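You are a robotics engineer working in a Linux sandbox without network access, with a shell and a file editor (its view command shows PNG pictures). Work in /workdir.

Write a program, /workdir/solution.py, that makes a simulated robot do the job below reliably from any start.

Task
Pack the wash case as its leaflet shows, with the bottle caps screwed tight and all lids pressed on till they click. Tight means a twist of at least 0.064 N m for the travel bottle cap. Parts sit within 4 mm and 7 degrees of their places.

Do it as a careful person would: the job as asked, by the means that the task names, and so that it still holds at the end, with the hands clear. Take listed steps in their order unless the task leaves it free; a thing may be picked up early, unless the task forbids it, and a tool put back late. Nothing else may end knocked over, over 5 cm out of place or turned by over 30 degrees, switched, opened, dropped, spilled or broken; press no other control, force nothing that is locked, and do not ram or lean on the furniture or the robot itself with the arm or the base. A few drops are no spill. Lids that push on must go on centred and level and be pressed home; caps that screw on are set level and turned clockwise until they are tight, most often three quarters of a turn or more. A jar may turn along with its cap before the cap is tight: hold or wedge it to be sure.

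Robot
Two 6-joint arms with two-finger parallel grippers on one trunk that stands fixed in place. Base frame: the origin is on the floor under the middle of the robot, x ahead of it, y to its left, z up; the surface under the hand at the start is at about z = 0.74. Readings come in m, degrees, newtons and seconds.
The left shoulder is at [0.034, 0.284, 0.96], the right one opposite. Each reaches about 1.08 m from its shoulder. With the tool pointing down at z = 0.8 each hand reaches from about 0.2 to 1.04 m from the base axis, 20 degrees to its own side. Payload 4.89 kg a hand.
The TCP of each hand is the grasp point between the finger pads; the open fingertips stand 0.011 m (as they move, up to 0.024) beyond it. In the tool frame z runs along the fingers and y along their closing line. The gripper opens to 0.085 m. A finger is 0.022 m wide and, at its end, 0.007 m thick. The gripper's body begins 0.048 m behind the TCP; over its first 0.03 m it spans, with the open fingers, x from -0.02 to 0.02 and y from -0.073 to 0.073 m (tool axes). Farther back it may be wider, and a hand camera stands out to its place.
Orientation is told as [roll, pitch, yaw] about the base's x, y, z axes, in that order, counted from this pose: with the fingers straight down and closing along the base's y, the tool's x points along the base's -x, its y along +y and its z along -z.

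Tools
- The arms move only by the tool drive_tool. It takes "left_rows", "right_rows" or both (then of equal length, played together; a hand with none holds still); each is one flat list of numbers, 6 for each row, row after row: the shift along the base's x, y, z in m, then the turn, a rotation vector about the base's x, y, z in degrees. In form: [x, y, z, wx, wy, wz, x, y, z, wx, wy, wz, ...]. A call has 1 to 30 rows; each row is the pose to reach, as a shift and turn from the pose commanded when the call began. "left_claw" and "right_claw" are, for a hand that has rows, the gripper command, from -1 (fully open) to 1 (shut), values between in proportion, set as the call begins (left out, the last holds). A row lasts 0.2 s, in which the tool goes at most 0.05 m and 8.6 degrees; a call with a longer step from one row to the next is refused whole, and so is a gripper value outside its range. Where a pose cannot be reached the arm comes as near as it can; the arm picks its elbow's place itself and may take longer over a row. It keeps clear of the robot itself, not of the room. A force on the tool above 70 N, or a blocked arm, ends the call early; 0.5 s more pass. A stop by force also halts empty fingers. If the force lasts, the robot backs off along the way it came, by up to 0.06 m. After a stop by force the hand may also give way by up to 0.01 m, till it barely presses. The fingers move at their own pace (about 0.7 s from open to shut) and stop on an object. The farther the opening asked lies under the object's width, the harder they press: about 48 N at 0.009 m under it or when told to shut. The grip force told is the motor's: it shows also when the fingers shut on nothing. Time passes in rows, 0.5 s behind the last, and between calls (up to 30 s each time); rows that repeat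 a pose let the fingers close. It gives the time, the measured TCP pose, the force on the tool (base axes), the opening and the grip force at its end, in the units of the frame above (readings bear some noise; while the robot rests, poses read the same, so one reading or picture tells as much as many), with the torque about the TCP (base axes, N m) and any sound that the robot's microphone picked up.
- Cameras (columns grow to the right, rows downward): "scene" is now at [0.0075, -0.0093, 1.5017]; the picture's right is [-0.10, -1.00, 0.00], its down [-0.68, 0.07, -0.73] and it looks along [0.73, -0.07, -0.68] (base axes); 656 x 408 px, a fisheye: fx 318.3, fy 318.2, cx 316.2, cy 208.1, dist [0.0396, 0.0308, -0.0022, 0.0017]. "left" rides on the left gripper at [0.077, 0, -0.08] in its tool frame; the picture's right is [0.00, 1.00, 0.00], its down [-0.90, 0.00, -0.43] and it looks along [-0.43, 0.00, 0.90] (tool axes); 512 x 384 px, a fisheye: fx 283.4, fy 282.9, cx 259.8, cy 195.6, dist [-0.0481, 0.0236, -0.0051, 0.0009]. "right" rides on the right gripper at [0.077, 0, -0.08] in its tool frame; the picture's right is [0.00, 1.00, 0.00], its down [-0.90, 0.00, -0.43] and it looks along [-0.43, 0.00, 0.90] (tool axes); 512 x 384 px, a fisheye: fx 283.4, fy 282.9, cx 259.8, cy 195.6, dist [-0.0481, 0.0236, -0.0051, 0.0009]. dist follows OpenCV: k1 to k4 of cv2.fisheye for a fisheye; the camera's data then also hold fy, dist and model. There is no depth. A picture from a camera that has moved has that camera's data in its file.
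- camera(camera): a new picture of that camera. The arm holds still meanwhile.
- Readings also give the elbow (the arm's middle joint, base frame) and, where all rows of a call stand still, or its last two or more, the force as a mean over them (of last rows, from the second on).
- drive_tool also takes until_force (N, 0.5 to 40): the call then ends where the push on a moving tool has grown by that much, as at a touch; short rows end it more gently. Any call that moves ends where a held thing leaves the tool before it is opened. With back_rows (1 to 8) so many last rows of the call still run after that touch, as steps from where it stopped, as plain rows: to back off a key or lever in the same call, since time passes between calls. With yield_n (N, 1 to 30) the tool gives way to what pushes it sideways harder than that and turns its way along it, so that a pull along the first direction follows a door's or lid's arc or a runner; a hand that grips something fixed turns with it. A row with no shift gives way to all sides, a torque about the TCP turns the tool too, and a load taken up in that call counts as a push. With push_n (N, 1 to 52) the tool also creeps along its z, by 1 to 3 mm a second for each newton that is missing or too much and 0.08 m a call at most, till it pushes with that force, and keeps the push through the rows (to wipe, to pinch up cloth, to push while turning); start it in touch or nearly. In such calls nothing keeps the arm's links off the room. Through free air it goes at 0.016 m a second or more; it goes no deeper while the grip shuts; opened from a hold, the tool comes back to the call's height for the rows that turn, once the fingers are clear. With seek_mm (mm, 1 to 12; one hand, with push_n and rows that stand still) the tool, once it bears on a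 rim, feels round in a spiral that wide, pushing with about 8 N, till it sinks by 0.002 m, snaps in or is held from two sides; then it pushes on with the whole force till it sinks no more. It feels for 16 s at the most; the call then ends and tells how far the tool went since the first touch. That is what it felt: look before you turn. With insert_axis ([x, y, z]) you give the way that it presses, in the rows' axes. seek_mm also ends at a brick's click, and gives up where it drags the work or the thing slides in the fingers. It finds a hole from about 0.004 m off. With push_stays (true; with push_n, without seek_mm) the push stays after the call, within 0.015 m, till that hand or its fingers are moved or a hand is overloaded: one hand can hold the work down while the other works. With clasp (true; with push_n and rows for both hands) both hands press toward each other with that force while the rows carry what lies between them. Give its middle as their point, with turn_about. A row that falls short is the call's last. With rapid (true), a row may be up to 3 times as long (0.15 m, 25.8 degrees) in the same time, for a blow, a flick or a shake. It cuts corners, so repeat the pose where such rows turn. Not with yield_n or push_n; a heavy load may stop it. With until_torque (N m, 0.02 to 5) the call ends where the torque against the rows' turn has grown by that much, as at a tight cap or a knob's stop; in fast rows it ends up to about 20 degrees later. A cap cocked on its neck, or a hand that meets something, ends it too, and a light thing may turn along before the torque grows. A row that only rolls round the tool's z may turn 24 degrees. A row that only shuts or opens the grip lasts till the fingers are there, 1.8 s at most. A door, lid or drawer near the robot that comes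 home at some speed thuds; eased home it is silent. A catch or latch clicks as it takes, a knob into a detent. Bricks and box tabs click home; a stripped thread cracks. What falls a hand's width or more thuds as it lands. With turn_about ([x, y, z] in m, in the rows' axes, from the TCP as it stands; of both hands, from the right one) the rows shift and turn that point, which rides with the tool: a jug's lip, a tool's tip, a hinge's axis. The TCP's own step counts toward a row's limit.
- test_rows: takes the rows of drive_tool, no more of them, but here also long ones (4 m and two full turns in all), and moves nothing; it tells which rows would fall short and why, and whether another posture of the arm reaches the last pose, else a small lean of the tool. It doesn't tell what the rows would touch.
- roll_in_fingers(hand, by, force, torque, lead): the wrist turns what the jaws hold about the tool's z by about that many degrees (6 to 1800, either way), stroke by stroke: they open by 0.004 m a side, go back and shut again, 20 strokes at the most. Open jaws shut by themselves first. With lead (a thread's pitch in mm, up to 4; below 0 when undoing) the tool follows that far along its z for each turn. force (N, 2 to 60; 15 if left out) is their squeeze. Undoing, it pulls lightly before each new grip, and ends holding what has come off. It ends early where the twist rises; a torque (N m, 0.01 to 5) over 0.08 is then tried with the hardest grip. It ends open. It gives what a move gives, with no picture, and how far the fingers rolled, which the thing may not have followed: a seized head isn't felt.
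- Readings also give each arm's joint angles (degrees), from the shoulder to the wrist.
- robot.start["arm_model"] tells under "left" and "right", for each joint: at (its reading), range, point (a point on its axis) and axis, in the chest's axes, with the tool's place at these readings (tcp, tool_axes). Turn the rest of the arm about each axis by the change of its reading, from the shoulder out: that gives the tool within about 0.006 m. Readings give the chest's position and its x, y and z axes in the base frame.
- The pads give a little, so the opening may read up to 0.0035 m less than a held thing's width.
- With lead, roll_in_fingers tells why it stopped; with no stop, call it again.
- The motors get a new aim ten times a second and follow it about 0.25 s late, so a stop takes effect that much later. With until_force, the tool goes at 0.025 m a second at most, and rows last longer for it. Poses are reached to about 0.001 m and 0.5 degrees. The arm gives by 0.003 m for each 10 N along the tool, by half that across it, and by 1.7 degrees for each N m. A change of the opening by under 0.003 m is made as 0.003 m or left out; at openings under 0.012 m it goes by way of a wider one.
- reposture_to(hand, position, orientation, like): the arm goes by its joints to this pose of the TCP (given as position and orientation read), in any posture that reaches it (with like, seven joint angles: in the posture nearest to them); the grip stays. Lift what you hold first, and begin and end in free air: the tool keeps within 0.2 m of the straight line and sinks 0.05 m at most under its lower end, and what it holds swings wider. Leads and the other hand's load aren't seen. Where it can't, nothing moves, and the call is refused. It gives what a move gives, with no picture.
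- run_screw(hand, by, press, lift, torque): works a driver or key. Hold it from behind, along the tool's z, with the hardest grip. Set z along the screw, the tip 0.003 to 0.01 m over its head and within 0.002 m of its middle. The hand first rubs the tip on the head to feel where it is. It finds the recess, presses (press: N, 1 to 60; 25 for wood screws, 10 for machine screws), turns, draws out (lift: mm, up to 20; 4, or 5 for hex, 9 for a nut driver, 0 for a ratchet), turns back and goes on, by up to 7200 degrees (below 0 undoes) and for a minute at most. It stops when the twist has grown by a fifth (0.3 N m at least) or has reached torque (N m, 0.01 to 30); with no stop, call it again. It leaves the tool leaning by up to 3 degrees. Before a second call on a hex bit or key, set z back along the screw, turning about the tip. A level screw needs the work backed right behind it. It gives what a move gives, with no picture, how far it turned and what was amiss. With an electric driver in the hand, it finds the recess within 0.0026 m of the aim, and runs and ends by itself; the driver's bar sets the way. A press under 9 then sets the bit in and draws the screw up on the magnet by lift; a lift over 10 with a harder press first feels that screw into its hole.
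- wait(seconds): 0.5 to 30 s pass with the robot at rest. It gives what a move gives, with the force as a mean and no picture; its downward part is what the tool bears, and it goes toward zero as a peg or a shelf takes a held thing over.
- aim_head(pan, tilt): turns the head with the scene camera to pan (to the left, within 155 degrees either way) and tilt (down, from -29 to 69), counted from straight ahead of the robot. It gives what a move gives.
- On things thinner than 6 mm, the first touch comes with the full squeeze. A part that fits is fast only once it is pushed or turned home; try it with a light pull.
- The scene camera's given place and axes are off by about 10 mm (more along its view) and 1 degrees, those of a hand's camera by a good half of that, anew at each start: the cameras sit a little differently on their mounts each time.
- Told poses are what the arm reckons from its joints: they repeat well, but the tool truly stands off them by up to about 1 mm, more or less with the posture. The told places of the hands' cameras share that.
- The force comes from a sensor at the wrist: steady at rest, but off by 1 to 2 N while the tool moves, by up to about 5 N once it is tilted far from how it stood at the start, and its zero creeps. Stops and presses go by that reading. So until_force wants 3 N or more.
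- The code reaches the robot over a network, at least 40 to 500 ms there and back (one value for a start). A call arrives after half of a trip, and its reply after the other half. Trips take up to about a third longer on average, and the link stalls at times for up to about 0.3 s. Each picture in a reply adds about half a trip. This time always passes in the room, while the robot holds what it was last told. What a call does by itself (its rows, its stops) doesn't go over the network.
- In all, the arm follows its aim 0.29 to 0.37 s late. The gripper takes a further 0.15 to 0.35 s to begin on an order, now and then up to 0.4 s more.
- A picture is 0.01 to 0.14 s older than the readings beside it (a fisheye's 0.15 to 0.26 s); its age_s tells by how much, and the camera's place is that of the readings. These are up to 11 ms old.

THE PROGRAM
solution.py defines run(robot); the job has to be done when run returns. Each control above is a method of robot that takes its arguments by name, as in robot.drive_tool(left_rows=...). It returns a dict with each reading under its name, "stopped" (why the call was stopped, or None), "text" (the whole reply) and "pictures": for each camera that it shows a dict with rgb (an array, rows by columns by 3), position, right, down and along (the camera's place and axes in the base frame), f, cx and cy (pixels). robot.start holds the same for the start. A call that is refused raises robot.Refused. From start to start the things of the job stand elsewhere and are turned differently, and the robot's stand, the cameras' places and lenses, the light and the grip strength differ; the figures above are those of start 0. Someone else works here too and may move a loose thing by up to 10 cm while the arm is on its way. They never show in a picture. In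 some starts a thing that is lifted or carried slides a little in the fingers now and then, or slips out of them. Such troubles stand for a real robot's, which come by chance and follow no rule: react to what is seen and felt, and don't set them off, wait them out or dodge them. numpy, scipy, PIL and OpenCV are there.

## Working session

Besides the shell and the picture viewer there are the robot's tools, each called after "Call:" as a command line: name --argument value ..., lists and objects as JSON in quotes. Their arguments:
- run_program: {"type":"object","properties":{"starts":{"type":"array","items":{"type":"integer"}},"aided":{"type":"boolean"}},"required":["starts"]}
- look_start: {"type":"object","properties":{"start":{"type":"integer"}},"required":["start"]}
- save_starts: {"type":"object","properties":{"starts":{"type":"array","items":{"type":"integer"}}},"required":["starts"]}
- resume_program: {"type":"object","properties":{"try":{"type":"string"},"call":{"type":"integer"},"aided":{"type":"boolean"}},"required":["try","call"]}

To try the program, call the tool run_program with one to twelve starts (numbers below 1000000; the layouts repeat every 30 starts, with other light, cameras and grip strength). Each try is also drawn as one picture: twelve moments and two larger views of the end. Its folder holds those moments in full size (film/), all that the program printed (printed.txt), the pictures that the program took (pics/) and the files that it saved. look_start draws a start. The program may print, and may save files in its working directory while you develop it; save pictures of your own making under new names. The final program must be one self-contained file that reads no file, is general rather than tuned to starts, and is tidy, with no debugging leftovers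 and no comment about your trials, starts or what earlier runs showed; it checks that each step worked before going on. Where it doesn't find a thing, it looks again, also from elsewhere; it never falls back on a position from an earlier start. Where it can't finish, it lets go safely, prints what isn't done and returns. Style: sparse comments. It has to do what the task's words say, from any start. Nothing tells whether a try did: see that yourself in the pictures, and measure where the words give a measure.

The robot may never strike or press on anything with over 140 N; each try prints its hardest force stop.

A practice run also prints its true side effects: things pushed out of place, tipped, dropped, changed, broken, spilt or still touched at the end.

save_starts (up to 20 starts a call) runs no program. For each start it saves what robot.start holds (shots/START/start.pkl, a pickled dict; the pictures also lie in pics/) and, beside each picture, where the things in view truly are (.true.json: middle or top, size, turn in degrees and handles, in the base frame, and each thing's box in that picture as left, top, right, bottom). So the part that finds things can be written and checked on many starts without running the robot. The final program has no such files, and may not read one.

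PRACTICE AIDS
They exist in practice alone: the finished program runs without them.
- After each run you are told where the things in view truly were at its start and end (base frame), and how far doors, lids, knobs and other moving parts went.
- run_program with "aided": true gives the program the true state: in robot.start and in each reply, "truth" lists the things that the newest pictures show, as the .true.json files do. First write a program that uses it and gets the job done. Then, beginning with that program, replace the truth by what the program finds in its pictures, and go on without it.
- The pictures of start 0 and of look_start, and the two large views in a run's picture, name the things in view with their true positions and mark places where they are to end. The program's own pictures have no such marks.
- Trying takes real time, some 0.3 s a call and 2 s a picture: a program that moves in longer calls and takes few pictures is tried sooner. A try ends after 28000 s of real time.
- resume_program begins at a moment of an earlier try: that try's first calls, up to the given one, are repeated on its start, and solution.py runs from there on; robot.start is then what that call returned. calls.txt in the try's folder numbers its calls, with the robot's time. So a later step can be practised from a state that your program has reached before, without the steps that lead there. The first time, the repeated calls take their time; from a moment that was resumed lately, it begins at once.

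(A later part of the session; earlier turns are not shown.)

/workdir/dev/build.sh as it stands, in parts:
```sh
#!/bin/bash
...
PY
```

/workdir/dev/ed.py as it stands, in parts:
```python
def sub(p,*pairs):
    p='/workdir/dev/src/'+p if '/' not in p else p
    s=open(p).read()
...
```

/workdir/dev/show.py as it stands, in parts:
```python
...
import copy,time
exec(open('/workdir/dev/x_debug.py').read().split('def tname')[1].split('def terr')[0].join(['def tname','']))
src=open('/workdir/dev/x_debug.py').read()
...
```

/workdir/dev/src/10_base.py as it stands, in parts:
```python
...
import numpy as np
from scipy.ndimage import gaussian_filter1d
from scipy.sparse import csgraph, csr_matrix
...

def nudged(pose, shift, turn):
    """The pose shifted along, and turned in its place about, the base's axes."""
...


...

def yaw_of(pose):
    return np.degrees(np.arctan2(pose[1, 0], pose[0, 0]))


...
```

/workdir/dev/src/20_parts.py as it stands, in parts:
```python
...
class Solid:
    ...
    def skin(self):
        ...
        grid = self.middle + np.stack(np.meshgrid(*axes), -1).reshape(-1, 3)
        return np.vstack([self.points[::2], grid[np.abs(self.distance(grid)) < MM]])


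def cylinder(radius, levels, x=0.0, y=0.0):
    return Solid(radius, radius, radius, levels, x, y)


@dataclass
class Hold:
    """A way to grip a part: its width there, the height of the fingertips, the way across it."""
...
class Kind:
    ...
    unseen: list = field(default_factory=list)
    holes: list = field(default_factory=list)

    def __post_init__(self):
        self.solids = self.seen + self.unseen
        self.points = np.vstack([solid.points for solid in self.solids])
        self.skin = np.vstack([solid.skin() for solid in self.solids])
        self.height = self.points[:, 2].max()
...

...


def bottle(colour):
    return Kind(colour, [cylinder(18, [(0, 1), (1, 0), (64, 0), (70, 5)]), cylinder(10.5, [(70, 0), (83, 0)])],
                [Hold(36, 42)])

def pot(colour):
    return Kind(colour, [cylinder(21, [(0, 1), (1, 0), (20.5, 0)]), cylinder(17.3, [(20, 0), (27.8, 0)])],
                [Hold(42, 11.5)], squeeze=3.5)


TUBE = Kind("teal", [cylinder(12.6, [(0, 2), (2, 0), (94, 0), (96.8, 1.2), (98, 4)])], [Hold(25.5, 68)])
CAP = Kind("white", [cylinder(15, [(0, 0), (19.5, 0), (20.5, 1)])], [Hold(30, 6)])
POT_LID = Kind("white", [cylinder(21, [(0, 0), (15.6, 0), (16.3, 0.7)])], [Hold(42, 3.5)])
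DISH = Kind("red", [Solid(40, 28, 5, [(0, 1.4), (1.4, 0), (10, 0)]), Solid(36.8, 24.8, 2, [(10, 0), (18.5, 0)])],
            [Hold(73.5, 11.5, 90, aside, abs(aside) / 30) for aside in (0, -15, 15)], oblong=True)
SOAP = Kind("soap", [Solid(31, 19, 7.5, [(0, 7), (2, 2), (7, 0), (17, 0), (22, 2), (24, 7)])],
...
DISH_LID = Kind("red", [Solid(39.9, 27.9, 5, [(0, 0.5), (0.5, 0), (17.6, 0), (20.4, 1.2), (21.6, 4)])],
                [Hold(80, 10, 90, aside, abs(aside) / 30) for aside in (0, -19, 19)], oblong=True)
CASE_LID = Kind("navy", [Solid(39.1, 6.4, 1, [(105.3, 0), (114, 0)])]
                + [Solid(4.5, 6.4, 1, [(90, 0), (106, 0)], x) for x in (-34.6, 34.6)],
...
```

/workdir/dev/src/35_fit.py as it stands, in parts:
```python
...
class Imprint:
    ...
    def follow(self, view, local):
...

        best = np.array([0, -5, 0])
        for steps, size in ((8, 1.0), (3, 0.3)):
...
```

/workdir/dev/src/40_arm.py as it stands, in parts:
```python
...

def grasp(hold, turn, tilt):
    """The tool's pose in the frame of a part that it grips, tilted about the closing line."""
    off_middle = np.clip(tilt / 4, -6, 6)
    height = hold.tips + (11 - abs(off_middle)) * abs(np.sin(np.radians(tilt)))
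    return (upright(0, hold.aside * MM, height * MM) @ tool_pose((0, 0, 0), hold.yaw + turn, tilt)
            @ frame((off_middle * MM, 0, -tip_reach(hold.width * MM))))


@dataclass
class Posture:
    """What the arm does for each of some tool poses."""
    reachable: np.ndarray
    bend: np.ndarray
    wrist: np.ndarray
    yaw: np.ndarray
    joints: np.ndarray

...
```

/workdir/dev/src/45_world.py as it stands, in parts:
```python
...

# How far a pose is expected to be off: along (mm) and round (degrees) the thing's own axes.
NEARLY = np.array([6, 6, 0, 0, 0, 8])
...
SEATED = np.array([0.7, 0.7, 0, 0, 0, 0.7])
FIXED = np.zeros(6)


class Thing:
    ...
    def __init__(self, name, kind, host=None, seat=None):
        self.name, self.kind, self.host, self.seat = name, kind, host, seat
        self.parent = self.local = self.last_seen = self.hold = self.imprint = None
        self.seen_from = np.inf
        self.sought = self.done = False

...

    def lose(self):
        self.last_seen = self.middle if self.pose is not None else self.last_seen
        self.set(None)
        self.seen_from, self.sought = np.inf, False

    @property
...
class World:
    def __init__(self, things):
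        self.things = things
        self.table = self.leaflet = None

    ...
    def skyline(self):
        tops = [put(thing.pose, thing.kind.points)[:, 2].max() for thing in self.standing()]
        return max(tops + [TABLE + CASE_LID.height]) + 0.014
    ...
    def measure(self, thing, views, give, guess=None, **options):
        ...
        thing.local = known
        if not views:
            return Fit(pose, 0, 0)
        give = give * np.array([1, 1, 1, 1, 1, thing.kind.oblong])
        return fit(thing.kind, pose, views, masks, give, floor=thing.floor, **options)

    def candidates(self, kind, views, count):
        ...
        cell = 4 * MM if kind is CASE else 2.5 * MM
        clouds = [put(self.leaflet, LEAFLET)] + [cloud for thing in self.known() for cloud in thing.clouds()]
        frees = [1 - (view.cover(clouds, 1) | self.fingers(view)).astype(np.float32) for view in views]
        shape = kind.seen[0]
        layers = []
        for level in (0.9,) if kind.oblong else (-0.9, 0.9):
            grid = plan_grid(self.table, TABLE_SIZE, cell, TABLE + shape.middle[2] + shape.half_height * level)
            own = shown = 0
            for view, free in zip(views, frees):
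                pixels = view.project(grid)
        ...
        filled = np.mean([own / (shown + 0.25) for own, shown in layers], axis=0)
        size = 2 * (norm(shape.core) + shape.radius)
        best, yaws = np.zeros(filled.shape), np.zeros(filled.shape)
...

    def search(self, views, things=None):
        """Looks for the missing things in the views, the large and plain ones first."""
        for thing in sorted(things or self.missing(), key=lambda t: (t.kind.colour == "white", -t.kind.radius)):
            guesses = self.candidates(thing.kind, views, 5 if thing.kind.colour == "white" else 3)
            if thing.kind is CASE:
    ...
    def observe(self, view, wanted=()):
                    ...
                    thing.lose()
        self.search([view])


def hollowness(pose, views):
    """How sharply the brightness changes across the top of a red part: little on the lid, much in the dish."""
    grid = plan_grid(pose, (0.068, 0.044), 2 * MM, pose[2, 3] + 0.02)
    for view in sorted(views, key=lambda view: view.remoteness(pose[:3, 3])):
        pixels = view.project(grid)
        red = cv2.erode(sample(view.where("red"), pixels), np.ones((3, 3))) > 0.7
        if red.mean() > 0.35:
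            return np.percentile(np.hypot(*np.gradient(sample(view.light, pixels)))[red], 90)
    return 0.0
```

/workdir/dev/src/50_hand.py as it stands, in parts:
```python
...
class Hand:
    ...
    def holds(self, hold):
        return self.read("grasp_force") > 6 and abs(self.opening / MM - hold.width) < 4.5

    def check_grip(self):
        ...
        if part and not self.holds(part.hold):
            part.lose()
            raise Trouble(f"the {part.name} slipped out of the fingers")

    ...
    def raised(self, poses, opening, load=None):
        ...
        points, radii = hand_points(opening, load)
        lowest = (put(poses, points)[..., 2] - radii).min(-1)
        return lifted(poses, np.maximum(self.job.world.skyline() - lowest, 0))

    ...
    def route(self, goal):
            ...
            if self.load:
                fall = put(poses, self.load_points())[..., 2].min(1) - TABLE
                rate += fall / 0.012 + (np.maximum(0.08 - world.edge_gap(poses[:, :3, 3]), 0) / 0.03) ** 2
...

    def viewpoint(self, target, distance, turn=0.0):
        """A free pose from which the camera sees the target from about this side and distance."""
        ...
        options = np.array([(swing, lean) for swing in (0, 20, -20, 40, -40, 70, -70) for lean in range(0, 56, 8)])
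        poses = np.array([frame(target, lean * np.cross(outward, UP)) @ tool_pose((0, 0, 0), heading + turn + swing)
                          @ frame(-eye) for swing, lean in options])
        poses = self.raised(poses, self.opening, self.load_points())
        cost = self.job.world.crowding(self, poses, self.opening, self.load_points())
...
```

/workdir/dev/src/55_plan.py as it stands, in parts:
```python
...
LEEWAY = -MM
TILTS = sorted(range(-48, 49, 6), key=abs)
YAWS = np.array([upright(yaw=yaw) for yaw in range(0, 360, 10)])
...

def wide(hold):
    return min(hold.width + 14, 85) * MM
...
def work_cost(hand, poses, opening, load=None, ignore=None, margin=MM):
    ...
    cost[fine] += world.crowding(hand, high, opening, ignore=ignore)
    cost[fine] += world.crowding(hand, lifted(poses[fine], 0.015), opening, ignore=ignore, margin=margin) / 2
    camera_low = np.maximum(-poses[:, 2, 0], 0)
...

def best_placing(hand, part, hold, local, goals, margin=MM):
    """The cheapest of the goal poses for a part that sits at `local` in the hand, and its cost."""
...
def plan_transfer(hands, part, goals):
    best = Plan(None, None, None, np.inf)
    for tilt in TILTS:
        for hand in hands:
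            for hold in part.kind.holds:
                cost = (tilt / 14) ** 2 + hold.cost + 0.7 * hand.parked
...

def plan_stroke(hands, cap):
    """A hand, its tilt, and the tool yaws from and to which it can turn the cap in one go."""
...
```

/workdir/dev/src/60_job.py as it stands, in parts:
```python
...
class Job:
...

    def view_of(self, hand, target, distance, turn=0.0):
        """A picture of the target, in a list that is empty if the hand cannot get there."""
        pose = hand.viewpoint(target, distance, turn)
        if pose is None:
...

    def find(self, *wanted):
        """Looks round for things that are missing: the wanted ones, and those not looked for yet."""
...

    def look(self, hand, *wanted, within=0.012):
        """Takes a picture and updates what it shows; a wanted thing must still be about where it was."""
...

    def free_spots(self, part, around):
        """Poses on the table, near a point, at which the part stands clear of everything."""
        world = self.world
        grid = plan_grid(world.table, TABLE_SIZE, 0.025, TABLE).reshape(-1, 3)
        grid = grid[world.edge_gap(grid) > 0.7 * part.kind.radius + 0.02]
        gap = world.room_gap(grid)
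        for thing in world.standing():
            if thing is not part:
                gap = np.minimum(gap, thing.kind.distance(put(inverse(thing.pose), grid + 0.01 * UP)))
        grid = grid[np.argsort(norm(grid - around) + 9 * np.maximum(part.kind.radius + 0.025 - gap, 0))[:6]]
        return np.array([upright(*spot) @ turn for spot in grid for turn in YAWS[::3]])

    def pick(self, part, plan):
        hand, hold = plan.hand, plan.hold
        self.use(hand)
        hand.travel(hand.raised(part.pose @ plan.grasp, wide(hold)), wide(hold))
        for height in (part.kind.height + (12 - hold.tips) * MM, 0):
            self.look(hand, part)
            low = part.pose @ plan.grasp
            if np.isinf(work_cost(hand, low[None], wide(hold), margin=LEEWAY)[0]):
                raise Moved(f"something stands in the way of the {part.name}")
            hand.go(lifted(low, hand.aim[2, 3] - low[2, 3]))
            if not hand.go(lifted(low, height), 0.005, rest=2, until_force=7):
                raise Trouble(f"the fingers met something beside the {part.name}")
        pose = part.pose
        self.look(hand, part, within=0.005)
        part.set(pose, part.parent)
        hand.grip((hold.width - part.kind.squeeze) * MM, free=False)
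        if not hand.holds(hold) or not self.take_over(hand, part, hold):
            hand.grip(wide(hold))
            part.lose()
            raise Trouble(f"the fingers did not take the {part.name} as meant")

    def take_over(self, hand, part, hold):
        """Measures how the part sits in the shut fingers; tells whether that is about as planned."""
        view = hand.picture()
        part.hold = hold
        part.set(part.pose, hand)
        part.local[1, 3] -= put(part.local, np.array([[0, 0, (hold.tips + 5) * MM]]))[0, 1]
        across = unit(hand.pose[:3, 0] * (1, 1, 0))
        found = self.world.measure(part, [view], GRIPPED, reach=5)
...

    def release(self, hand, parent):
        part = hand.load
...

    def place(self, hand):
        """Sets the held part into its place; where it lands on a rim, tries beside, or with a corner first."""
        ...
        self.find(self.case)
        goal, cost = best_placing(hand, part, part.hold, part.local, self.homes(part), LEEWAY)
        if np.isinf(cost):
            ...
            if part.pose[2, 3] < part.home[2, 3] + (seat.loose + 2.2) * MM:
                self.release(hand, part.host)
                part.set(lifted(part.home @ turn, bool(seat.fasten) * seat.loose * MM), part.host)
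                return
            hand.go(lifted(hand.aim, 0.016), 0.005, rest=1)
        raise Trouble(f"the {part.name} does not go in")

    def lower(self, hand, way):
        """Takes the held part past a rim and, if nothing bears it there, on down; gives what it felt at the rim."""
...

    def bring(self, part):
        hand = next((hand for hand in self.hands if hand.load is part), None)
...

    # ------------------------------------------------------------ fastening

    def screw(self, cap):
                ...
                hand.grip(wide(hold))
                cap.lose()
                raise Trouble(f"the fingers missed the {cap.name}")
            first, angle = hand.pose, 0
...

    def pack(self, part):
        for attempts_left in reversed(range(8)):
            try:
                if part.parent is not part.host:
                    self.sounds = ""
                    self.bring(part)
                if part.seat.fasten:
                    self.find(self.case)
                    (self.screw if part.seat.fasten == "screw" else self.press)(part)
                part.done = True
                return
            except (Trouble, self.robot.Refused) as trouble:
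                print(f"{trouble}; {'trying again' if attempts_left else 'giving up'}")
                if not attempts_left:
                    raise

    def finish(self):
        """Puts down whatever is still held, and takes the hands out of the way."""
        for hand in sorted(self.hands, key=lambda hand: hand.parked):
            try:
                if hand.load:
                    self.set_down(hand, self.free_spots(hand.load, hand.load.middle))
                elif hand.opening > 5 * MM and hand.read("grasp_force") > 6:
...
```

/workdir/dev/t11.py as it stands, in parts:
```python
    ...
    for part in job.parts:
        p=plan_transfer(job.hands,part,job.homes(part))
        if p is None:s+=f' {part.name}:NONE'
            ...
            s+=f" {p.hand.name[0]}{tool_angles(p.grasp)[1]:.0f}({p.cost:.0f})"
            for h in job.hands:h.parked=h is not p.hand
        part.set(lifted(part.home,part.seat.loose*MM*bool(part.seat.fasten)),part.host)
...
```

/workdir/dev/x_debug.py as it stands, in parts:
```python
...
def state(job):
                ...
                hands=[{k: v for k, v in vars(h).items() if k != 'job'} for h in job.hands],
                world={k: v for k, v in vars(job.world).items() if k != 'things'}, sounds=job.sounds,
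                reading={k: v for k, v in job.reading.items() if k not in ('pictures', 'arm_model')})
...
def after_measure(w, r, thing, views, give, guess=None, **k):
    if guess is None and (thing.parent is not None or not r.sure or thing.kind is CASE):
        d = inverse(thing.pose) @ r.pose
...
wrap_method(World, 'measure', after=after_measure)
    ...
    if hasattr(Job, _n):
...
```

```bash
cd /workdir/dev; cp -r src src_bak1; cat > /tmp/e1.py <<'EOF'
import sys; sys.path.insert(0,'/workdir/dev')
from ed import *
sub('10_base.py',
("from scipy.ndimage import gaussian_filter1d","from scipy.ndimage import gaussian_filter, gaussian_filter1d"),
('''def nudged(pose, shift, turn):''','''def backed_off(tool, height):
    """A tool pose lifted without moving along its closing line."""
    closing = tool[..., :3, 1]
    way = UP - closing * closing[..., 2:]
    return shifted(tool, way * height / way[..., 2:])


def nudged(pose, shift, turn):'''),
('''def yaw_of(pose):''','''def lowest(pose, points):
    return put(pose, points)[..., 2].min(-1)


def highest(pose, points):
    return put(pose, points)[..., 2].max(-1)


def yaw_of(pose):'''))

sub('20_parts.py',
('''        return np.vstack([self.points[::2], grid[np.abs(self.distance(grid)) < MM]])
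''','''        return np.vstack([self.points[::2], grid[np.abs(self.distance(grid)) < MM]])

    def ring(self, inset, z):
        half = self.core + self.radius
        round_it = CIRCLE / np.abs(CIRCLE).max(1, keepdims=True) if self.core.any() else CIRCLE
        return np.c_[round_it * (half - inset * MM), np.full(len(CIRCLE), z * MM)]
'''),
('''    holes: list = field(default_factory=list)

    def __post_init__(self):
''','''    holes: list = field(default_factory=list)
    # Two rings (inset, height) with a rim or band between them that tells one end from the other.
    mark: tuple = ()

    def __post_init__(self):
'''),
("[Hold(36, 42)])","[Hold(36, 42), Hold(36, 20, cost=3), Hold(21, 72.5, cost=4)])"),
("[Hold(42, 11.5)], squeeze=3.5)","[Hold(42, 11.5)], squeeze=3.5, mark=((0.8, 27.8), (6, 27.8)))"),
('''(98, 4)])], [Hold(25.5, 68)])''','''(98, 4)])],
            [Hold(25.5, 68), Hold(25.5, 40, cost=3), Hold(25.5, 10, cost=6)], mark=((0, 56), (0, 65)))'''),
("[Hold(30, 6)])","[Hold(30, 6)], mark=((6, 0), (0.8, 0)))"),
("[Hold(42, 3.5)])","[Hold(42, 3.5)], mark=((6, 0), (0.8, 0)))"),
('''[Hold(73.5, 11.5, 90, aside, abs(aside) / 30) for aside in (0, -15, 15)], oblong=True)''',
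 '''[Hold(73.5, 11.5, 90, aside, abs(aside) / 30) for aside in (0, -15, 15)] + [Hold(80, 3, 90, cost=3)],
            oblong=True, mark=((0.8, 18.5), (6, 18.5)))'''),
('''[Hold(80, 10, 90, aside, abs(aside) / 30) for aside in (0, -19, 19)], oblong=True)''',
 '''[Hold(80, 10, 90, aside, abs(aside) / 30) for aside in (0, -19, 19)],
                oblong=True, mark=((6, 0), (0.8, 0)))'''))

between('35_fit.py','''        best = np.array([0, -5, 0])''',None,'''        present = match(local[None])[0]
        if present > 0.72 * dot(self.edges, self.edges).mean():
            return None
        best = np.array([0, -9, 0])
        for steps, size in (((24, 13, 8), 1.0), ((3, 3, 3), 0.3)):
            grid = np.stack(np.meshgrid(*[np.arange(-n, n + 1) for n in steps]), -1).reshape(-1, 3)
            slides = best + grid * size * (0.75, 1.0, 1.5)
            scores = np.concatenate([match(self.slid(some)) for some in np.array_split(slides, 20)])
            scores -= 0.012 * norm(slides / (2, 4, 3))
            best = slides[scores.argmax()]
        return self.slid(best[None])[0] if present < 0.72 * scores.max() else None
''')

between('40_arm.py','def grasp(hold','@dataclass\nclass Posture','''def grasp(hold, turn, tilt):
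    """The tool's pose in the frame of a part that it grips, tilted about the closing line."""
    slant = np.radians(min(abs(tilt), 90))
    height = hold.tips + 10 * np.cos(slant) + 11 * np.sin(slant)
    return (upright(0, hold.aside * MM, height * MM) @ tool_pose((0, 0, 0), hold.yaw + turn, tilt)
            @ frame((0, 0, 10 * MM - tip_reach(hold.width * MM))))


@lru_cache(maxsize=None)
def pad(opening):
    """Points all over the face of one finger, in the tool frame."""
    x, back = np.meshgrid(np.linspace(-11, 11, 15) * MM, np.linspace(0, 36, 25) * MM)
    return np.c_[x.ravel(), np.full(x.size, opening / 2), tip_reach(opening) - back.ravel()]


''')

sub('45_world.py',
('''FIXED = np.zeros(6)
''','''FREELY = np.array([15, 15, 15, 25, 25, 25])
FIXED = np.zeros(6)

ATTITUDES = [upright(yaw=heading) @ frame(turn=(0, lean, 0))
             for lean, count in zip(range(0, 181, 30), (1, 6, 10, 12, 10, 6, 1))
             for heading in np.arange(count) * 360 / count]
'''),
("along (mm) and round (degrees) the thing's own axes.","along (mm) and round (degrees) two level axes and the upright one."),
('''self.hold = self.imprint = None
        self.seen_from = np.inf
        self.sought = self.done = False''','''self.hold = self.rest = self.imprint = None
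        self.seen_from = np.inf
        self.sought = self.fallen = self.done = False'''),
('''    def lose(self):
        self.last_seen = self.middle if self.pose is not None else self.last_seen
        self.set(None)
        self.seen_from, self.sought = np.inf, False
''','''    def lose(self, fallen=False):
        self.last_seen = self.middle if self.pose is not None else self.last_seen
        self.set(None)
        self.seen_from, self.sought = np.inf, False
        self.fallen |= fallen
'''),
('''        tops = [put(thing.pose, thing.kind.points)[:, 2].max() for thing in self.standing()]''',
 '''        tops = [highest(thing.pose, thing.kind.points) for thing in self.standing()]'''),
('''        give = give * np.array([1, 1, 1, 1, 1, thing.kind.oblong])
        return fit(thing.kind, pose, views, masks, give, floor=thing.floor, **options)
''','''        give = give * np.array([1, 1, 1, 1, 1, thing.kind.oblong or thing.fallen])
        return fit(thing.kind, pose, views, masks, give, upright(*middle, yaw_of(pose)), thing.floor, **options)

    def colour_votes(self, colour, views, grids, behind=None):
        """For each grid, in how many views its points show the colour, and in how many they are not hidden."""
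        clouds = [put(self.leaflet, LEAFLET)]
        clouds += [cloud for thing in self.known() if thing is not behind for cloud in thing.clouds()]
        votes = 0
        for view in views:
            free = 1 - (view.cover(clouds, 1) | self.fingers(view)).astype(np.float32)
            both = np.dstack([view.where(colour) * free, free])
            votes += np.array([sample(both, view.project(grid)) for grid in grids])
        return votes[..., 0], votes[..., 1]
'''),
('''        for thing in sorted(things or self.missing(), key=lambda t: (t.kind.colour == "white", -t.kind.radius)):
''','''        things = [thing for thing in self.missing() if not thing.fallen]
        for thing in sorted(things, key=lambda thing: (thing.kind.colour == "white", -thing.kind.radius)):
'''),
("def search(self, views, things=None):","def search(self, views):"),
('''        self.search([view])

''','''        self.search([view])

    def sightings(self, kind, views):
        """A few points, at any height, round which the views agree on the kind's colour."""
        cell = 6 * MM
        grids = np.array([plan_grid(self.table, TABLE_SIZE, cell, TABLE + z) for z in np.arange(cell / 2, 0.22, cell)])
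        own, shown = self.colour_votes(kind.colour, views, grids, behind=self.case)
        score = gaussian_filter((1.5 * own - 0.5 * shown) / len(views), 1.0)
        found = []
        while len(found) < 3 and score.max() > 0.25:
            near = norm(grids - grids[np.unravel_index(score.argmax(), score.shape)]) < max(kind.height, 2 * kind.radius)
            found.append(grids[near & (score > 0.7 * score.max())].mean(0))
            score[near] = 0
        return found

    def recognise(self, part, views, point):
        """Fits a fallen part, any way round, to what the views show near a point; tells whether it is there."""
        kind, case = part.kind, self.case
        point = next((found for found in self.sightings(kind, views) if norm(found - point) < 0.06), point)
        in_case = case.pose is not None and CASE.distance(put(inverse(case.pose), point[None]) * (1, 1, 0) + 0.01 * UP) < 0
        support = case if in_case else None
        fits = []
        for attitude in ATTITUDES:
            for yaw in (0, 45, 90, 135) if kind.oblong else (0,):
                part.set(frame(point) @ attitude @ upright(yaw=yaw) @ frame(-kind.seen[0].middle), support)
                fits.append(self.measure(part, views, FREELY, reach=14, lenient=False))
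        best = max(fits, key=lambda found: found.matched / (found.shown + 30))
        part.set(best.pose, support)
        masks = [self.hidden(view, part) for view in views]
        part.set(right_way_round(kind, best.pose, views, masks), support)
        found = self.measure(part, views, FREELY, reach=5)
        if not found.sure or lowest(found.pose, kind.points) < TABLE - 5 * MM:
            part.set(None)
        elif lean_of(found.pose) < 8 and found.pose[2, 3] < TABLE + 4 * MM:
            part.set(upright(*found.pose[:2, 3], TABLE, yaw_of(found.pose)))
            part.fallen = False
        else:
            part.set(found.pose, support)
        return part.pose is not None


def right_way_round(kind, pose, views, masks):
    """The pose or its turn end over end, whichever has the kind's mark where the views show it."""
    def contrast(pose):
        first, second = (put(pose, kind.seen[-1].ring(*ring)) for ring in kind.mark)
        normals = unit(np.cross(np.roll(first, -1, 0) - np.roll(first, 1, 0), second - first))
        swings = []
        for view, hidden in zip(views, masks):
            pixels = view.project(np.linspace(first, second, 12))
            shown = (dot(normals, unit(view.pose[:3, 3] - first)) > 0.3) & ~sample(hidden, pixels, 1).any(0)
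            swings += list(np.ptp(sample(view.light, pixels), axis=0)[shown])
        return np.median(swings) if len(swings) > 10 else 0.12

    both = [pose, pose @ frame(kind.height * UP, (180, 0, 0))]
    return max(both, key=contrast) if kind.mark else min(both, key=lean_of) if kind is SOAP else pose

'''),
('''        self.things = things
''','''        self.things, self.case = things, things[0]
'''))
between('45_world.py','''        clouds = [put(self.leaflet, LEAFLET)] + [cloud for thing in self.known() for cloud in thing.clouds()]''','''        size = 2 * (norm(shape.core)''','''        shape = kind.seen[0]
        grids = [plan_grid(self.table, TABLE_SIZE, cell, TABLE + shape.middle[2] + shape.half_height * level)
                 for level in ((0.9,) if kind.oblong else (-0.9, 0.9))]
        own, shown = self.colour_votes(kind.colour, views, grids)
        grid, filled = grids[-1], np.mean(own / (shown + 0.25), axis=0)
''')

sub('50_hand.py',
('self.read("grasp_force") > 6 and abs','self.read("grasp_force") > 2.5 and abs'),
('''            part.lose()
            raise Trouble(f"the {part.name} slipped''','''            part.lose(fallen=True)
            raise Trouble(f"the {part.name} slipped'''),
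('''        lowest = (put(poses, points)[..., 2] - radii).min(-1)
        return lifted(poses, np.maximum(self.job.world.skyline() - lowest, 0))''',
'''        bottom = (put(poses, points)[..., 2] - radii).min(-1)
        return lifted(poses, np.maximum(self.job.world.skyline() - bottom, 0))'''),
("fall = put(poses, self.load_points())[..., 2].min(1) - TABLE","fall = lowest(poses, self.load_points()) - TABLE"),
("def viewpoint(self, target, distance, turn=0.0):","def viewpoint(self, target, distance, turn=0.0, slant=0.0):"),
('''        poses = np.array([frame(target, lean * np.cross(outward, UP)) @ tool_pose((0, 0, 0), heading + turn + swing)
                          @ frame(-eye) for swing, lean in options])''',
'''        poses = np.array([frame(target, lean * np.cross(outward, UP))
                          @ tool_pose((0, 0, 0), heading + turn + swing, -slant) @ frame(-eye)
                          for swing, lean in options])'''))

between('55_plan.py','TILTS = sorted','def wide','''TILTS = sorted(range(-180, 180, 6), key=abs)
YAWS = np.array([upright(yaw=yaw) for yaw in range(0, 360, 10)])


@dataclass
class Grip:
    """The tool's pose in a part's frame, and the part's pose against a spot on which it is then put down."""
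    hold: Hold
    grasp: np.ndarray
    rest: np.ndarray
    cost: float


''')
between('55_plan.py','def best_placing','def plan_stroke','''def best_placing(hand, part, opening, local, goals, margin=MM):
    """The cheapest of the goal poses for a part that sits at `local` in the hand, and its cost."""
    cost = work_cost(hand, goals @ inverse(local), opening, put(local, part.kind.points[::2]), part, margin)
    return goals[cost.argmin()], cost.min()


def grips(part, hold, tilt):
    """The sound grips round a part at a tilt to its axis; beyond 60 degrees it is put down lying, or on its head."""
    quarters = np.sign(tilt) * np.searchsorted((60, 150), abs(tilt))
    fingers = np.vstack(gripper(wide(hold)) + gripper(hold.width * MM))
    for turn in map(yaw_of, turns(part.kind)):
        tool = grasp(hold, turn, tilt)
        roll = abs(np.degrees(np.arcsin((part.pose @ tool)[2, 1])))
        if roll > 35 or lean_of(part.pose @ tool) < 114:
            continue
        rest = frame(turn=90 * quarters * -tool[:3, 1])
        points = put(rest, part.kind.points)
        rest[:3, 3] = np.r_[-(points.min(0) + points.max(0))[:2] / 2, -points[:, 2].min()]
        cost = hold.cost + 30 * abs(quarters) + (roll / 10) ** 2
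        for pose, floor in ((rest, 0), (part.pose, max(part.floor, TABLE))):
            tool = inverse(pose) @ backed_off(pose @ tool, max(floor + 2.5 * MM - lowest(pose @ tool, fingers), 0))
            cost += ((180 - lean_of(pose @ tool)) / 20) ** 2
        gaps = part.kind.distance(put(tool, pad(hold.width * MM)))
        if gaps.min() > -1.2 * MM and (gaps < 0.6 * MM).sum() >= 12:
            yield Grip(hold, tool, rest, cost)


def plan_transfer(hands, part, goals, opening):
    """The best hand and grip to take a part to one of the goals, where the fingers open as `opening` has it."""
    best, least = None, np.inf
    for tilt in TILTS if part.fallen else TILTS[:17]:
        for hold in part.kind.holds:
            options = [grip for grip in grips(part, hold, tilt) if grip.cost < least]
            for hand in hands if options else ():
                costs = work_cost(hand, part.pose @ np.array([grip.grasp for grip in options]), wide(hold))
                costs += [grip.cost + 0.7 * hand.parked for grip in options]
                for index in np.argsort(costs)[:1 + part.kind.oblong]:
                    grip, cost = options[index], costs[index]
                    if cost < least:
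                        cost += best_placing(hand, part, opening(hold), inverse(grip.grasp), goals @ grip.rest)[1]
                    if cost < least:
                        best, least = (hand, grip), cost
    return best


''')
sub('55_plan.py',
("lifted(poses[fine], 0.015)","backed_off(poses[fine], 0.015)"),
("    for tilt in TILTS:\n        for hand in hands:\n            cost = (tilt / 10)","    for tilt in TILTS[:17]:\n        for hand in hands:\n            cost = (tilt / 10)"))

sub('60_job.py',
('''    def view_of(self, hand, target, distance, turn=0.0):''','''    def view_of(self, hand, target, distance, turn=0.0, slant=0.0):'''),
("pose = hand.viewpoint(target, distance, turn)","pose = hand.viewpoint(target, distance, turn, slant)"))
between('60_job.py','    def find(self','    def look(self','''    def hand_for(self, target):
        return max(self.hands, key=lambda hand: 9 * bool(hand.load) + hand.side * target[1] - 0.15 * hand.parked)

    def lookouts(self):
        return put(self.world.table, np.array([(-0.14, 0.33, 0), (0.1, 0.35, 0), (-0.14, 0, 0),
                                               (-0.14, -0.33, 0), (0.1, -0.33, 0)]))

    def find(self, *wanted):
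        """Looks round for things that are missing: the wanted ones, and those not looked for yet."""
        world = self.world
        for thing in wanted:
            if thing.fallen and thing.pose is None:
                self.find_fallen(thing)
        lacking = [thing for thing in world.missing() if not thing.fallen and (thing in wanted or not thing.sought)]
        spots = [(thing.last_seen, 0.3, 0) for thing in lacking if thing.last_seen is not None]
        spots += [(target, distance, turn) for distance, turn in ((0.3, 0), (0.25, 110)) for target in self.lookouts()]
        for target, distance, turn in spots:
            if all(thing.local is not None for thing in lacking):
                break
            for view in self.view_of(self.hand_for(target), target, distance, turn):
                world.observe(view)
        for thing in lacking:
            thing.sought = True
        for thing in wanted:
            if thing.pose is None:
                thing.fallen = thing is not self.case
                raise Trouble(f"the {thing.name} is not to be found")

    def find_fallen(self, part):
        """Looks from several sides for a part that may lie any way round, on the table or on other things."""
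        def views_round(target, distance):
            hand = self.hand_for(target)
            return [view for turn, slant in ((-75, 27), (0, 27), (0, 0), (75, 27))
                    for view in self.view_of(hand, target, distance, turn, slant)]

        for target in [part.last_seen] * (part.last_seen is not None) + list(self.lookouts()):
            for point in self.world.sightings(part.kind, views_round(target, 0.33)):
                if self.world.recognise(part, views_round(point, 0.22), point):
                    return

''')
between('60_job.py','    def free_spots(self','    def take_over','''    def free_spots(self, part, around):
        """Poses on the table, near a point, at which the part is clear of everything, whichever way it lies."""
        world = self.world
        size = max(part.kind.radius, part.kind.height / 2)
        grid = plan_grid(world.table, TABLE_SIZE, 0.025, TABLE).reshape(-1, 3)
        gap = np.minimum(world.room_gap(grid), world.edge_gap(grid) - 0.02)
        for thing in world.standing():
            if thing is not part:
                shadow = put(thing.pose, thing.kind.skin[::3])[:, :2]
                gap = np.minimum(gap, norm(grid[:, None, :2] - shadow).min(1))
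        cost, spots = norm(grid - around) + np.where(gap > size + 0.025, 0, 9 - gap), []
        while len(spots) < 8 and (cost.min() < 8 or not spots):
            spots.append(grid[cost.argmin()])
            cost[norm(grid - spots[-1]) < 0.06] = np.inf
        return np.array([upright(*spot) @ turn for spot in spots for turn in YAWS[::3]])

    def pick(self, part, hand, grip):
        hold = grip.hold
        self.use(hand)
        low = part.pose @ grip.grasp
        above = highest(part.pose, part.kind.points) + 0.012 - lowest(low, np.vstack(gripper(wide(hold))))
        hand.travel(hand.raised(backed_off(low, above), wide(hold)), wide(hold))
        for height in (above, 0):
            self.look(hand, part)
            low = part.pose @ grip.grasp
            if np.isinf(work_cost(hand, low[None], wide(hold), margin=LEEWAY)[0]):
                raise Moved(f"something stands in the way of the {part.name}")
            start = backed_off(low, above)
            hand.go(lifted(start, hand.aim[2, 3] - start[2, 3]))
            if not hand.go(backed_off(low, height), 0.005, rest=2, until_force=7):
                part.lose()
                raise Trouble(f"the fingers met something beside the {part.name}")
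        pose = part.pose
        self.look(hand, part, within=0.005)
        part.set(pose, part.parent)
        part.last_seen, part.rest = part.middle, grip.rest
        hand.grip((hold.width - part.kind.squeeze) * MM, free=False)
        if not hand.holds(hold) or not self.take_over(hand, part, hold):
            hand.grip(wide(hold))
            part.lose()
            raise Trouble(f"the fingers did not take the {part.name} as meant")

''')
between('60_job.py','    def release(self','    def place(self','''    def set_down(self, hand, spots):
        """Puts the held part on the best of the spots or, if the hand can reach none, on whatever is below."""
        part = hand.load
        goal, cost = best_placing(hand, part, wide(part.hold), part.local, spots @ part.rest, LEEWAY)
        if np.isinf(cost):
            goal, part.fallen = lifted(part.pose, TABLE - lowest(part.pose, part.kind.points)), True
        hand.travel(lifted(goal @ inverse(part.local), 0.012))
        self.look(hand)
        hand.go(lifted(goal @ inverse(part.local), -0.006), 0.0015, free=False, until_force=5)
        askew = abs(part.pose[2, 3] - goal[2, 3]) > 5 * MM
        part.set(goal)
        hand.grip(wide(part.hold), free=False)
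        hand.rise(rest=2)
        if part.fallen or askew:
            part.lose(fallen=True)
        else:
            self.look(hand)

''')
sub('60_job.py',
("goal, cost = best_placing(hand, part, part.hold, part.local, self.homes(part), LEEWAY)","goal, cost = best_placing(hand, part, ajar(part.hold), part.local, self.homes(part), LEEWAY)"),
('''                self.release(hand, part.host)
                part.set(lifted(part.home @ turn, bool(seat.fasten) * seat.loose * MM), part.host)
                return
''','''                part.set(lifted(part.home @ turn, bool(seat.fasten) * seat.loose * MM), part.host)
                hand.grip(ajar(part.hold), free=False)
                return
            if part.pose[2, 3] > part.home[2, 3] + (seat.rim + 6) * MM:
                break
'''))
between('60_job.py','    def bring(self','    # ------------------------------------------------------------ fastening','''    def fetch(self, part):
        """Takes a part in the hand and grip with which it can be put into its place."""
        self.find(self.case, part)
        plan = None if part.fallen else plan_transfer(self.hands, part, self.homes(part), ajar)
        if plan is None:
            self.stage(part)
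        hand, grip = plan
        # In the hand the part will hide its place, so that is measured first, from where the hand will be.
        goal, _ = best_placing(hand, part, ajar(grip.hold), inverse(grip.grasp), self.homes(part))
        self.use(hand)
        hand.travel(hand.raised(goal @ grip.grasp, wide(grip.hold)), wide(grip.hold))
        self.refine(part.host, self.look(hand, self.case, part))
        self.pick(part, hand, grip)

    def bring(self, part):
        if part.fallen and part.parent in self.hands:
            self.set_down(part.parent, self.free_spots(part, part.last_seen))
        if part.parent not in self.hands:
            self.fetch(part)
        hand = part.parent
        try:
            self.place(hand)
        except Trouble as trouble:
            if hand.load and not isinstance(trouble, Moved):
                self.set_down(hand, self.free_spots(part, part.last_seen))
            raise
        hand.rise(rest=2)
        if self.refine(part, self.look(hand, self.case)).absent:
            part.lose(fallen=True)
            raise Trouble(f"the {part.name} is not in its place")

    def stage(self, part):
        """Puts a part where both hands reach it well, and a fallen one nearer to upright, to be taken from there."""
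        spots = self.free_spots(part, (self.world.table @ upright(-0.18, -0.1 if part.middle[1] < 0 else 0.15))[:3, 3])
        plan = plan_transfer(self.hands, part, spots, wide)
        if plan is None:
            part.lose(fallen=part.parent is not None)
            raise Trouble(f"the {part.name} cannot be gripped where it is")
        self.pick(part, *plan)
        self.set_down(plan[0], spots)
        raise Moved(f"the {part.name} is to be gripped anew")

''')
between('60_job.py','    def pack(self','    def finish','''    def pack(self, part):
        """Brings and fastens a part, starting over after any trouble that has not come up too often yet."""
        troubles = []
        while not part.done:
            try:
                if part.fallen or part.parent is not part.host:
                    self.sounds = ""
                    self.bring(part)
                if part.seat.fasten:
                    self.find(self.case)
                    (self.screw if part.seat.fasten == "screw" else self.press)(part)
                part.done = True
            except (Trouble, self.robot.Refused) as trouble:
                troubles.append(str(trouble))
                if troubles.count(troubles[-1]) > 5 or len(troubles) > 20:
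                    raise
                print(f"{trouble}; trying again")

''')
sub('60_job.py',
("self.set_down(hand, self.free_spots(hand.load, hand.load.middle))","self.set_down(hand, self.free_spots(hand.load, hand.load.last_seen))"),
("                cap.lose()\n","                cap.lose(fallen=True)\n"))
sub('45_world.py',('''        cell = 6 * MM
        grids =''','''        if not views:
            return []
        cell = 6 * MM
        grids ='''))
EOF
python3 /tmp/e1.py && ./build.sh && cat data.py && cat t9.py | head -40; cat fake.py
```

```text
from viz import *
import glob
class H:
    def __init__(s,name):s.name=name;s.side=1 if name=='left' else -1;s.mount=frame((.077,0,-.08),(-20.0,-20.0,88.37));s.calibrated=False
def load(n):
    f=sorted(glob.glob(f'/workdir/runs/*_start{n}/survey.pkl'))[-1]
    d=pickle.load(open(f,'rb'));hands={k:H(k) for k in('left','right')};views=[]
    truth={}
    for v in d['views']:
        h=hands[v['hand']];h.pose=v['tool'];h.opening=v['opening']
        w=View(v['pic'],h);w.tag=v['tag'];views.append(w)
        for t in v['truth']:truth[(t['name'],tuple(t['centre']))]=t
    return d,hands,views,list(truth.values())
def draw(img,view,kind,pose,col=(0,255,0),s=2):
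    p,_=outline(view,kind,pose,200)
    for x,y in view.project(p):cv2.circle(img,(int(round((x+.5)*s-.5)),int(round((y+.5)*s-.5))),0,col,-1)
def big(v,s=2):return cv2.resize(bgr(v),None,fx=s,fy=s,interpolation=cv2.INTER_CUBIC)
def edges(v,kind,p,mask,s=5,size=330,floor=0,gain=1.4,reach=3):
    c=v.project(put(p,kind.seen[0].middle[None]*.5+UP*kind.height*.35)[0]);M=np.array([[s,0,size/2-s*c[0]],[0,s,size/2-s*c[1]]])
    im=cv2.warpAffine(np.uint8(np.clip(bgr(v)*gain*(1-.3*mask[...,None]),0,255)),M,(size,size),flags=cv2.INTER_CUBIC)
    q,dd=outline(v,kind,p,90);ok=q[:,2]>floor;q,nn,e=trace(v,v.where(kind.colour),mask,q[ok],dd[ok],reach)
    if len(q):
      for a,b in zip(v.project(q),e):
        cv2.circle(im,tuple(int(round(x)) for x in (a-c)*s+size/2),1,(0,255,0) if np.isfinite(b[0]) else (255,0,0),-1)
        if np.isfinite(b[0]):cv2.circle(im,tuple(int(round(x)) for x in (b-c)*s+size/2),1,(0,0,255),-1)
    return im
from t3 import *
def world():
    T={'wash case':Thing('wash case',CASE)}
    for name,kind,host,seat in PACKING:T[name]=Thing(name,kind,T[host],seat)
    return World(list(T.values()))
def tname(t):
    return 'travel bottle cap' if t.kind is CAP else 'cream pot lid' if t.kind is POT_LID else {'soap dish':'travel soap dish','soap':'guest soap'}.get(t.name,t.name)
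def err(t,truth):
    u=min([u for u in truth if u['name']==tname(t)],key=lambda u:norm(t.pose[:2,3]-u['centre'][:2]))
    k=1 if t.kind is CASE else 2
    return norm(t.pose[:2,3]-u['centre'][:2])/MM,wrap(k*(yaw_of(t.pose)-u['yaw']))/k*t.kind.oblong
if __name__=='__main__':
  for n in (0,1,2,3,4,5,6,7,8,9,10,14):
    d,hands,views,truth,_=calib(n);t0=time.time()
    w=world();w.table=find_table(views,d['table']);w.leaflet=find_leaflet(views,w.table)
    P=pickle.load(open(f'/workdir/shots/{n}/start.pkl','rb'))['pictures'];l0=find_leaflet([View(p) for p in P.values()],d['table'])
    L=inverse(w.table)@w.leaflet
    w.search(views)
    print(n,'leaflet',L[:2,3],round(yaw_of(L),1),'start',(l0-w.leaflet)[:2,3],round(yaw_of(l0)-yaw_of(w.leaflet)),'missing',[t.name for t in w.missing()],round(time.time()-t0,1))
    print('   ',' '.join('%.1f/%.1f'%err(t,truth) if t.kind.oblong else '%.1f'%err(t,truth)[0] for t in w.known()),'hollow',[round(float(hollowness(t.pose,views)),2) for t in w.known() if t.kind.colour=='red'])
    print('   ',' '.join('%.2f'%w.measure(t,views,NEARLY,reach=8).share for t in w.known()))
    for v in views:
        for t in w.known():
            if v.remoteness(t.middle)<.55:
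                f=w.measure(t,[v],NEARLY,reach=8)
                if f.absent or (f.sure and norm(f.pose[:3,3]-t.pose[:3,3])>.004):print('      ',v.hand.name,v.tag,t.name,f.matched,f.shown,norm(f.pose[:3,3]-t.pose[:3,3]).round(4),v.remoteness(t.middle).round(2))
from viz import *
class Fake:
    class Refused(Exception):pass
    def __init__(s,n):
        s.start=pickle.load(open(f'/workdir/shots/{n}/start.pkl','rb'));s.r=dict(s.start,stopped=None,text='');s.calls=0
    def drive_tool(s,**k):
        s.r=dict(s.r);s.calls+=1
        for h in('left','right'):
            if h+'_rows' in k:
                R=np.reshape(k[h+'_rows'],(-1,6));assert len(R)<=30
                p=tool_pose(s.r[h+'_position'],*s.r[h+'_orientation'][::-1]);q=p
                for r in R:
                    n=frame(p[:3,3]+r[:3],r[3:])@shifted(p,-p[:3,3]);assert norm(n[:3,3]-q[:3,3])<=.05 and norm(turn_between(q,n))<=8.6,(norm(n[:3,3]-q[:3,3]),norm(turn_between(q,n)));q=n
                s.r[h+'_position']=q[:3,3];s.r[h+'_orientation']=tool_angles(q)[::-1];s.r['time_s']+=.2*len(R)+.5
                if h+'_claw' in k:s.r[h+'_grip_width']=(1-k[h+'_claw'])/2*.085
        return s.r
    def camera(s,camera):return s.start
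```

```bash
cd /workdir/dev; cat > /tmp/e2.py <<'EOF'
import sys; sys.path.insert(0,'/workdir/dev')
from ed import *
sub('45_world.py',
('''    def lose(self, fallen=False):
        self.last_seen = self.middle if self.pose is not None else self.last_seen
        self.set(None)
        self.seen_from, self.sought = np.inf, False
        self.fallen |= fallen
''','''    def lose(self):
        """Forgets where it is; lost from a hand or from the case, it may have landed any way round."""
        self.last_seen = self.middle if self.pose is not None else self.last_seen
        self.fallen |= self.parent is not None
        self.set(None)
        self.seen_from, self.sought = np.inf, False
'''))
sub('50_hand.py',("part.lose(fallen=True)","part.lose()"))
sub('60_job.py',
("cap.lose(fallen=True)","cap.lose()"),
("part.lose(fallen=part.parent is not None)","part.lose()"),
('''        askew = abs(part.pose[2, 3] - goal[2, 3]) > 5 * MM
''','''        part.fallen |= abs(part.pose[2, 3] - goal[2, 3]) > 5 * MM
'''),
('''        if part.fallen or askew:
            part.lose(fallen=True)
''','''        if part.fallen:
            part.lose()
'''),
("            part.lose(fallen=True)\n            raise Trouble(f\"the {part.name} is not in","            part.lose()\n            raise Trouble(f\"the {part.name} is not in"))
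sub('/workdir/dev/x_debug.py',
("if k != 'things'}, sounds","if k not in ('things', 'case')}, sounds"),
("(f'{x.hand.name} {x.hold} angles {tool_angles(x.grasp)} cost {x.cost:.1f}' if isinstance(x, Plan) else '')",
 "(f'{x.hold} lean {180 - lean_of(x.grasp):.0f} rest {lean_of(x.rest):.0f} cost {x.cost:.1f}' if isinstance(x, Grip) else '')"),
("'finish', 'unscrew', 'take_off')","'finish', 'find_fallen')"),
("    if guess is None and (thing.parent is not None or not r.sure or thing.kind is CASE):","    if guess is None and k.get('reach') != 14 and (thing.parent is not None or not r.sure or thing.kind is CASE):"),
("def before_pack(job, part):","""def after_recognise(w, r, part, views, point):
    T = [u for u in G.last_truth or [] if u['name'] == tname(part)]
    u = min(T, key=lambda u: norm(np.array(u['centre']) - point)) if T else {}
    log('   RECOGNISE', part.name, r, point, 'views', len(views), '' if not r else f'lean {lean_of(part.pose):.0f} err {terr(part)} parent {part.parent is not None}', 'truth', u.get('centre'), u.get('tilt'))
wrap_method(World, 'recognise', after=after_recognise)
def before_pack(job, part):"""))
sub('/workdir/dev/t11.py',
("p=plan_transfer(job.hands,part,job.homes(part))","p=plan_transfer(job.hands,part,job.homes(part),ajar)"),
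("""s+=f" {p.hand.name[0]}{tool_angles(p.grasp)[1]:.0f}({p.cost:.0f})\"""","""s+=f" {p[0].name[0]}{tool_angles(p[1].grasp)[1]:.0f}"+"abcd"[part.kind.holds.index(p[1].hold)].strip('a')"""),
("h is not p.hand","h is not p[0]"))
EOF
python3 /tmp/e2.py && ./build.sh && (python3 t11.py $(seq 0 14) > /tmp/a.txt 2>&1 & python3 t11.py $(seq 15 29) > /tmp/b.txt 2>&1; wait; cat /tmp/a.txt /tmp/b.txt)
```

```text
0  l12 l0 l6 l0[l0:330] l18[l0:320] l12[l0:330] l12 r6 r0 r0[r0] l0[l0] l6c r0 r24c[r0] r0[r0] 6
1  l42 l6 l24 l0[l0:320] l18[l0:320] l6[r0:330] l12 l0 l0 l0[l0] l0[l0] l12b l0 r24c[r0] r0[r0] 7
2  l18 l0 l0 l0[l0:330] l18[l0:320] l0[l0:320] l0 l0 l18 l0[l0] l0[l0] r-6b r0 r24b[r0] r6[r0] 5
3  l0 l0 l12 l12[l0:330] l0[l0:330] l6[r0:320] l18 l0 l0 l0[l0] l18[l0] l12c r0 r24b[r0] r0[r0] 6
4  l0 l18 l0 l18[l0:330] l24[l0:320] l6[l0:330] l6 l0 l0 l0[l0] l6[l0] l6c r0 r24c[r0] r0[r0] 6
5  r18 l24 l6 l6[l0:320] l6[l0:320] l0[l0:320] l0 l0 l-12 l0[l0] l0[l0] l12c r0 r24b[r0] r-6[r6] 6
6  r12 l24 l6 l0[l0:330] l0[l0:320] l6[l0:320] l12 l0 l0 l0[l0] l18[l0] l6b l0 r24c[r0] r0[r0] 6
7  l18 l0 l6 l0[l0:330] l6[l0:320] l6[r0:330] r0 l18 l0 l0[l0] l6[l0] l-6c r0 r24c[r0] r0[r0] 6
8  l12 l36 l18 l6[r0:320] l0[l0:320] l0[l0:320] l0 l6 l12 l6[l6] l0[l0] l18b l0 l24b[l0] r0[r0] 6
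9  l12 l6 l30 l12[l-12:140] l0[l0:320] l0[l0:320] l36 l24 l0 l6[l0] l0[l0] l12c r0 r24b[r0] r-6[r0] 6
10  l18 l6 l18 l12[l-18:110] l6[l0:320] l0[l0:320] l0 l12 l0 l12[l12] l18[l0] l12c l-6 r24c[r12] r18[l0] 6
11  l0 l0 l6 l24[l0:320] l0[l0:320] l6[l0:320] l0 l24 l30 l0[l0] l0[l0] l12b r0 r24c[r0] r0[r0] 5
12  l0 l6 l0 r6[l0:320] r0[r0:330] l30[l0:330] l12 l6 l0 l6[l0] l0[l0] l6c l0 r24c[r0] r0[r0] 6
13  l12 l0 l12 r6[r0:320] r24[r0:320] l36[r0:330] r0 l0 l0 l0[l0] l12[l0] l12b l0 r24c[r0] r0[r0] 6
14  l6 l12 l18 l24[l0:320] l12[l-12:140] l12[l-18:120] l24 l0 l24 l0[l0] l36[l0] l-6b r-6 r24c[r6] r42[l6] 7
15  l12 l12 l30 l6[l-12:150] l12[r-6:140] r6[r0:330] l24 l12 l0 l0[l0] l0[l0] l-6c r0 l24b[l12] r6[r0] 7
16  l0 l0 l0 r12[l0:330] l18[l0:330] l18[l0:320] l6 l12 l0 l0[l0] l0[l0] r6b r0 r24c[r0] r0[r0] 5
17  l24 l24 l12 l30[r0:320] r0[r0:330] l24[r0:330] l6 day cream pot:NONE r-6 r24[r6] r6[r-6] r-12b r-12 r24c[r-12] r12[r6] 7
18  l12 l0 l0 l18[l0:330] l0[l0:320] l0[l0:330] l12 l0 l6 l0[l0] l12[l0] l6b r0 r24c[r0] r0[r0] 6
19  l12 l6 l24 l6[l0:320] l24[l0:330] l0[l0:330] l0 l24 l0 l0[l0] l0[l0] l12c r0 r24c[r0] r0[r0] 6
20  l18 l36c l6 l18[r0:330] l6[r0:330] l0[l0:330] l0 l30 l0 l12[l12] l0[l0] l12c l0 r24c[r0] r0[r0] 6
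21  l0 l0 l6 l0[l0:330] l0[l0:330] l0[l0:320] l12 l18 l0 l12[l0] l0[l0] l6b r0 r24b[r0] r0[r0] 6
22  r0 l6 l12 l12[l0:320] l18[r0:330] r6[r0:330] r18 r0 r0 r0[r0] r0[r0] r6b r0 r24b[r0] r0[r0] 6
23  l0 r0 l18 l0[l0:320] l0[l0:320] l6[r0:330] r0 r24 l0 l0[l0] l12[l0] l12c r0 r24c[r0] r0[r0] 6
24  r6 r0 r0 r24[r0:330] r0[r0:320] r24[r0:330] r0 r0 r0 r0[r0] r0[r0] r12c r0 r24c[r0] r0[r0] 4
25  r6 l0 l6 l0[l0:330] l0[l0:330] l6[l0:320] l0 l0 l0 l6[l0] l6[l0] l6c r0 r24b[r0] r0[r0] 5
26  l0 l12 l6 l18[l0:330] l0[l0:320] l6[r0:330] l30 l0 l0 l0[l0] l0[l0] l12b r0 r24b[r0] r6[r0] 6
27  l0 l0 l18 l0[l0:330] l0[l0:320] l18[l0:330] l0 l12 l6 r0[r0] l6[l6] l-6c l0 r24b[r-6] r0[r0] 6
28  l0 l0 l6 l0[l0:330] l6[l0:330] l30[l0:330] l18 l30 l6 l0[l0] l0[l0] r12c r0 r24b[r0] r0[r0] 5
29  l0 l0 l0 l12[l0:320] l0[l0:320] l0[l0:330] l0 l6 l0 l0[l0] l12[l0] l12b l0 r24b[r0] r12[l0] 5
```

```bash
cd /workdir/dev; cat > x_drop.py <<'EOF'
# ================= practice only: lets go of a part on its way, to exercise the recovery
_drive = Hand.drive
G.dropped = set(); G.arm = None
def _rng(job, name):
    import zlib
    return np.random.default_rng(zlib.crc32((name + str(CFG.get('seed', 0)) + str(np.round(job.case.pose[:2, 3], 2))).encode()))
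def before_place(job, hand):
    p = hand.load
    if p.name not in G.dropped:
        G.dropped.add(p.name); r = _rng(job, p.name)
        if r.random() < CFG.get('drop', 0) and (not CFG.get('parts') or any(s in p.name for s in CFG['parts'])):
            G.arm = min(r.uniform(*CFG.get('span', (0.1, 1.1))), 1.0)
wrap_method(Job, 'place', before=before_place)
def drive(self, poses, opening=None, free=True, **options):
    if G.arm is not None and self.load and len(poses) > 8:
        k = max(min(int(G.arm * len(poses)), len(poses) - 1) - 3, 1); G.arm = None
        part = self.load; poses = list(poses)
        if not _drive(self, poses[:k], opening, free, **options): return False
        log('DROP', part.name, 'height', round((lowest(part.pose, part.kind.points) - TABLE) * 1e3))
        check = self.check_grip; self.check_grip = lambda: None
        _drive(self, poses[k:k + 5], (part.hold.width + 5) * MM, free)
        del self.check_grip
        self.drive([self.aim] * 2)
    return _drive(self, poses, opening, free, **options)
Hand.drive = drive
EOF
echo '{"drop":0.6,"seed":1}' > cfg.json; ./build.sh x_debug.py x_drop.py
```

```text
(no output)
```

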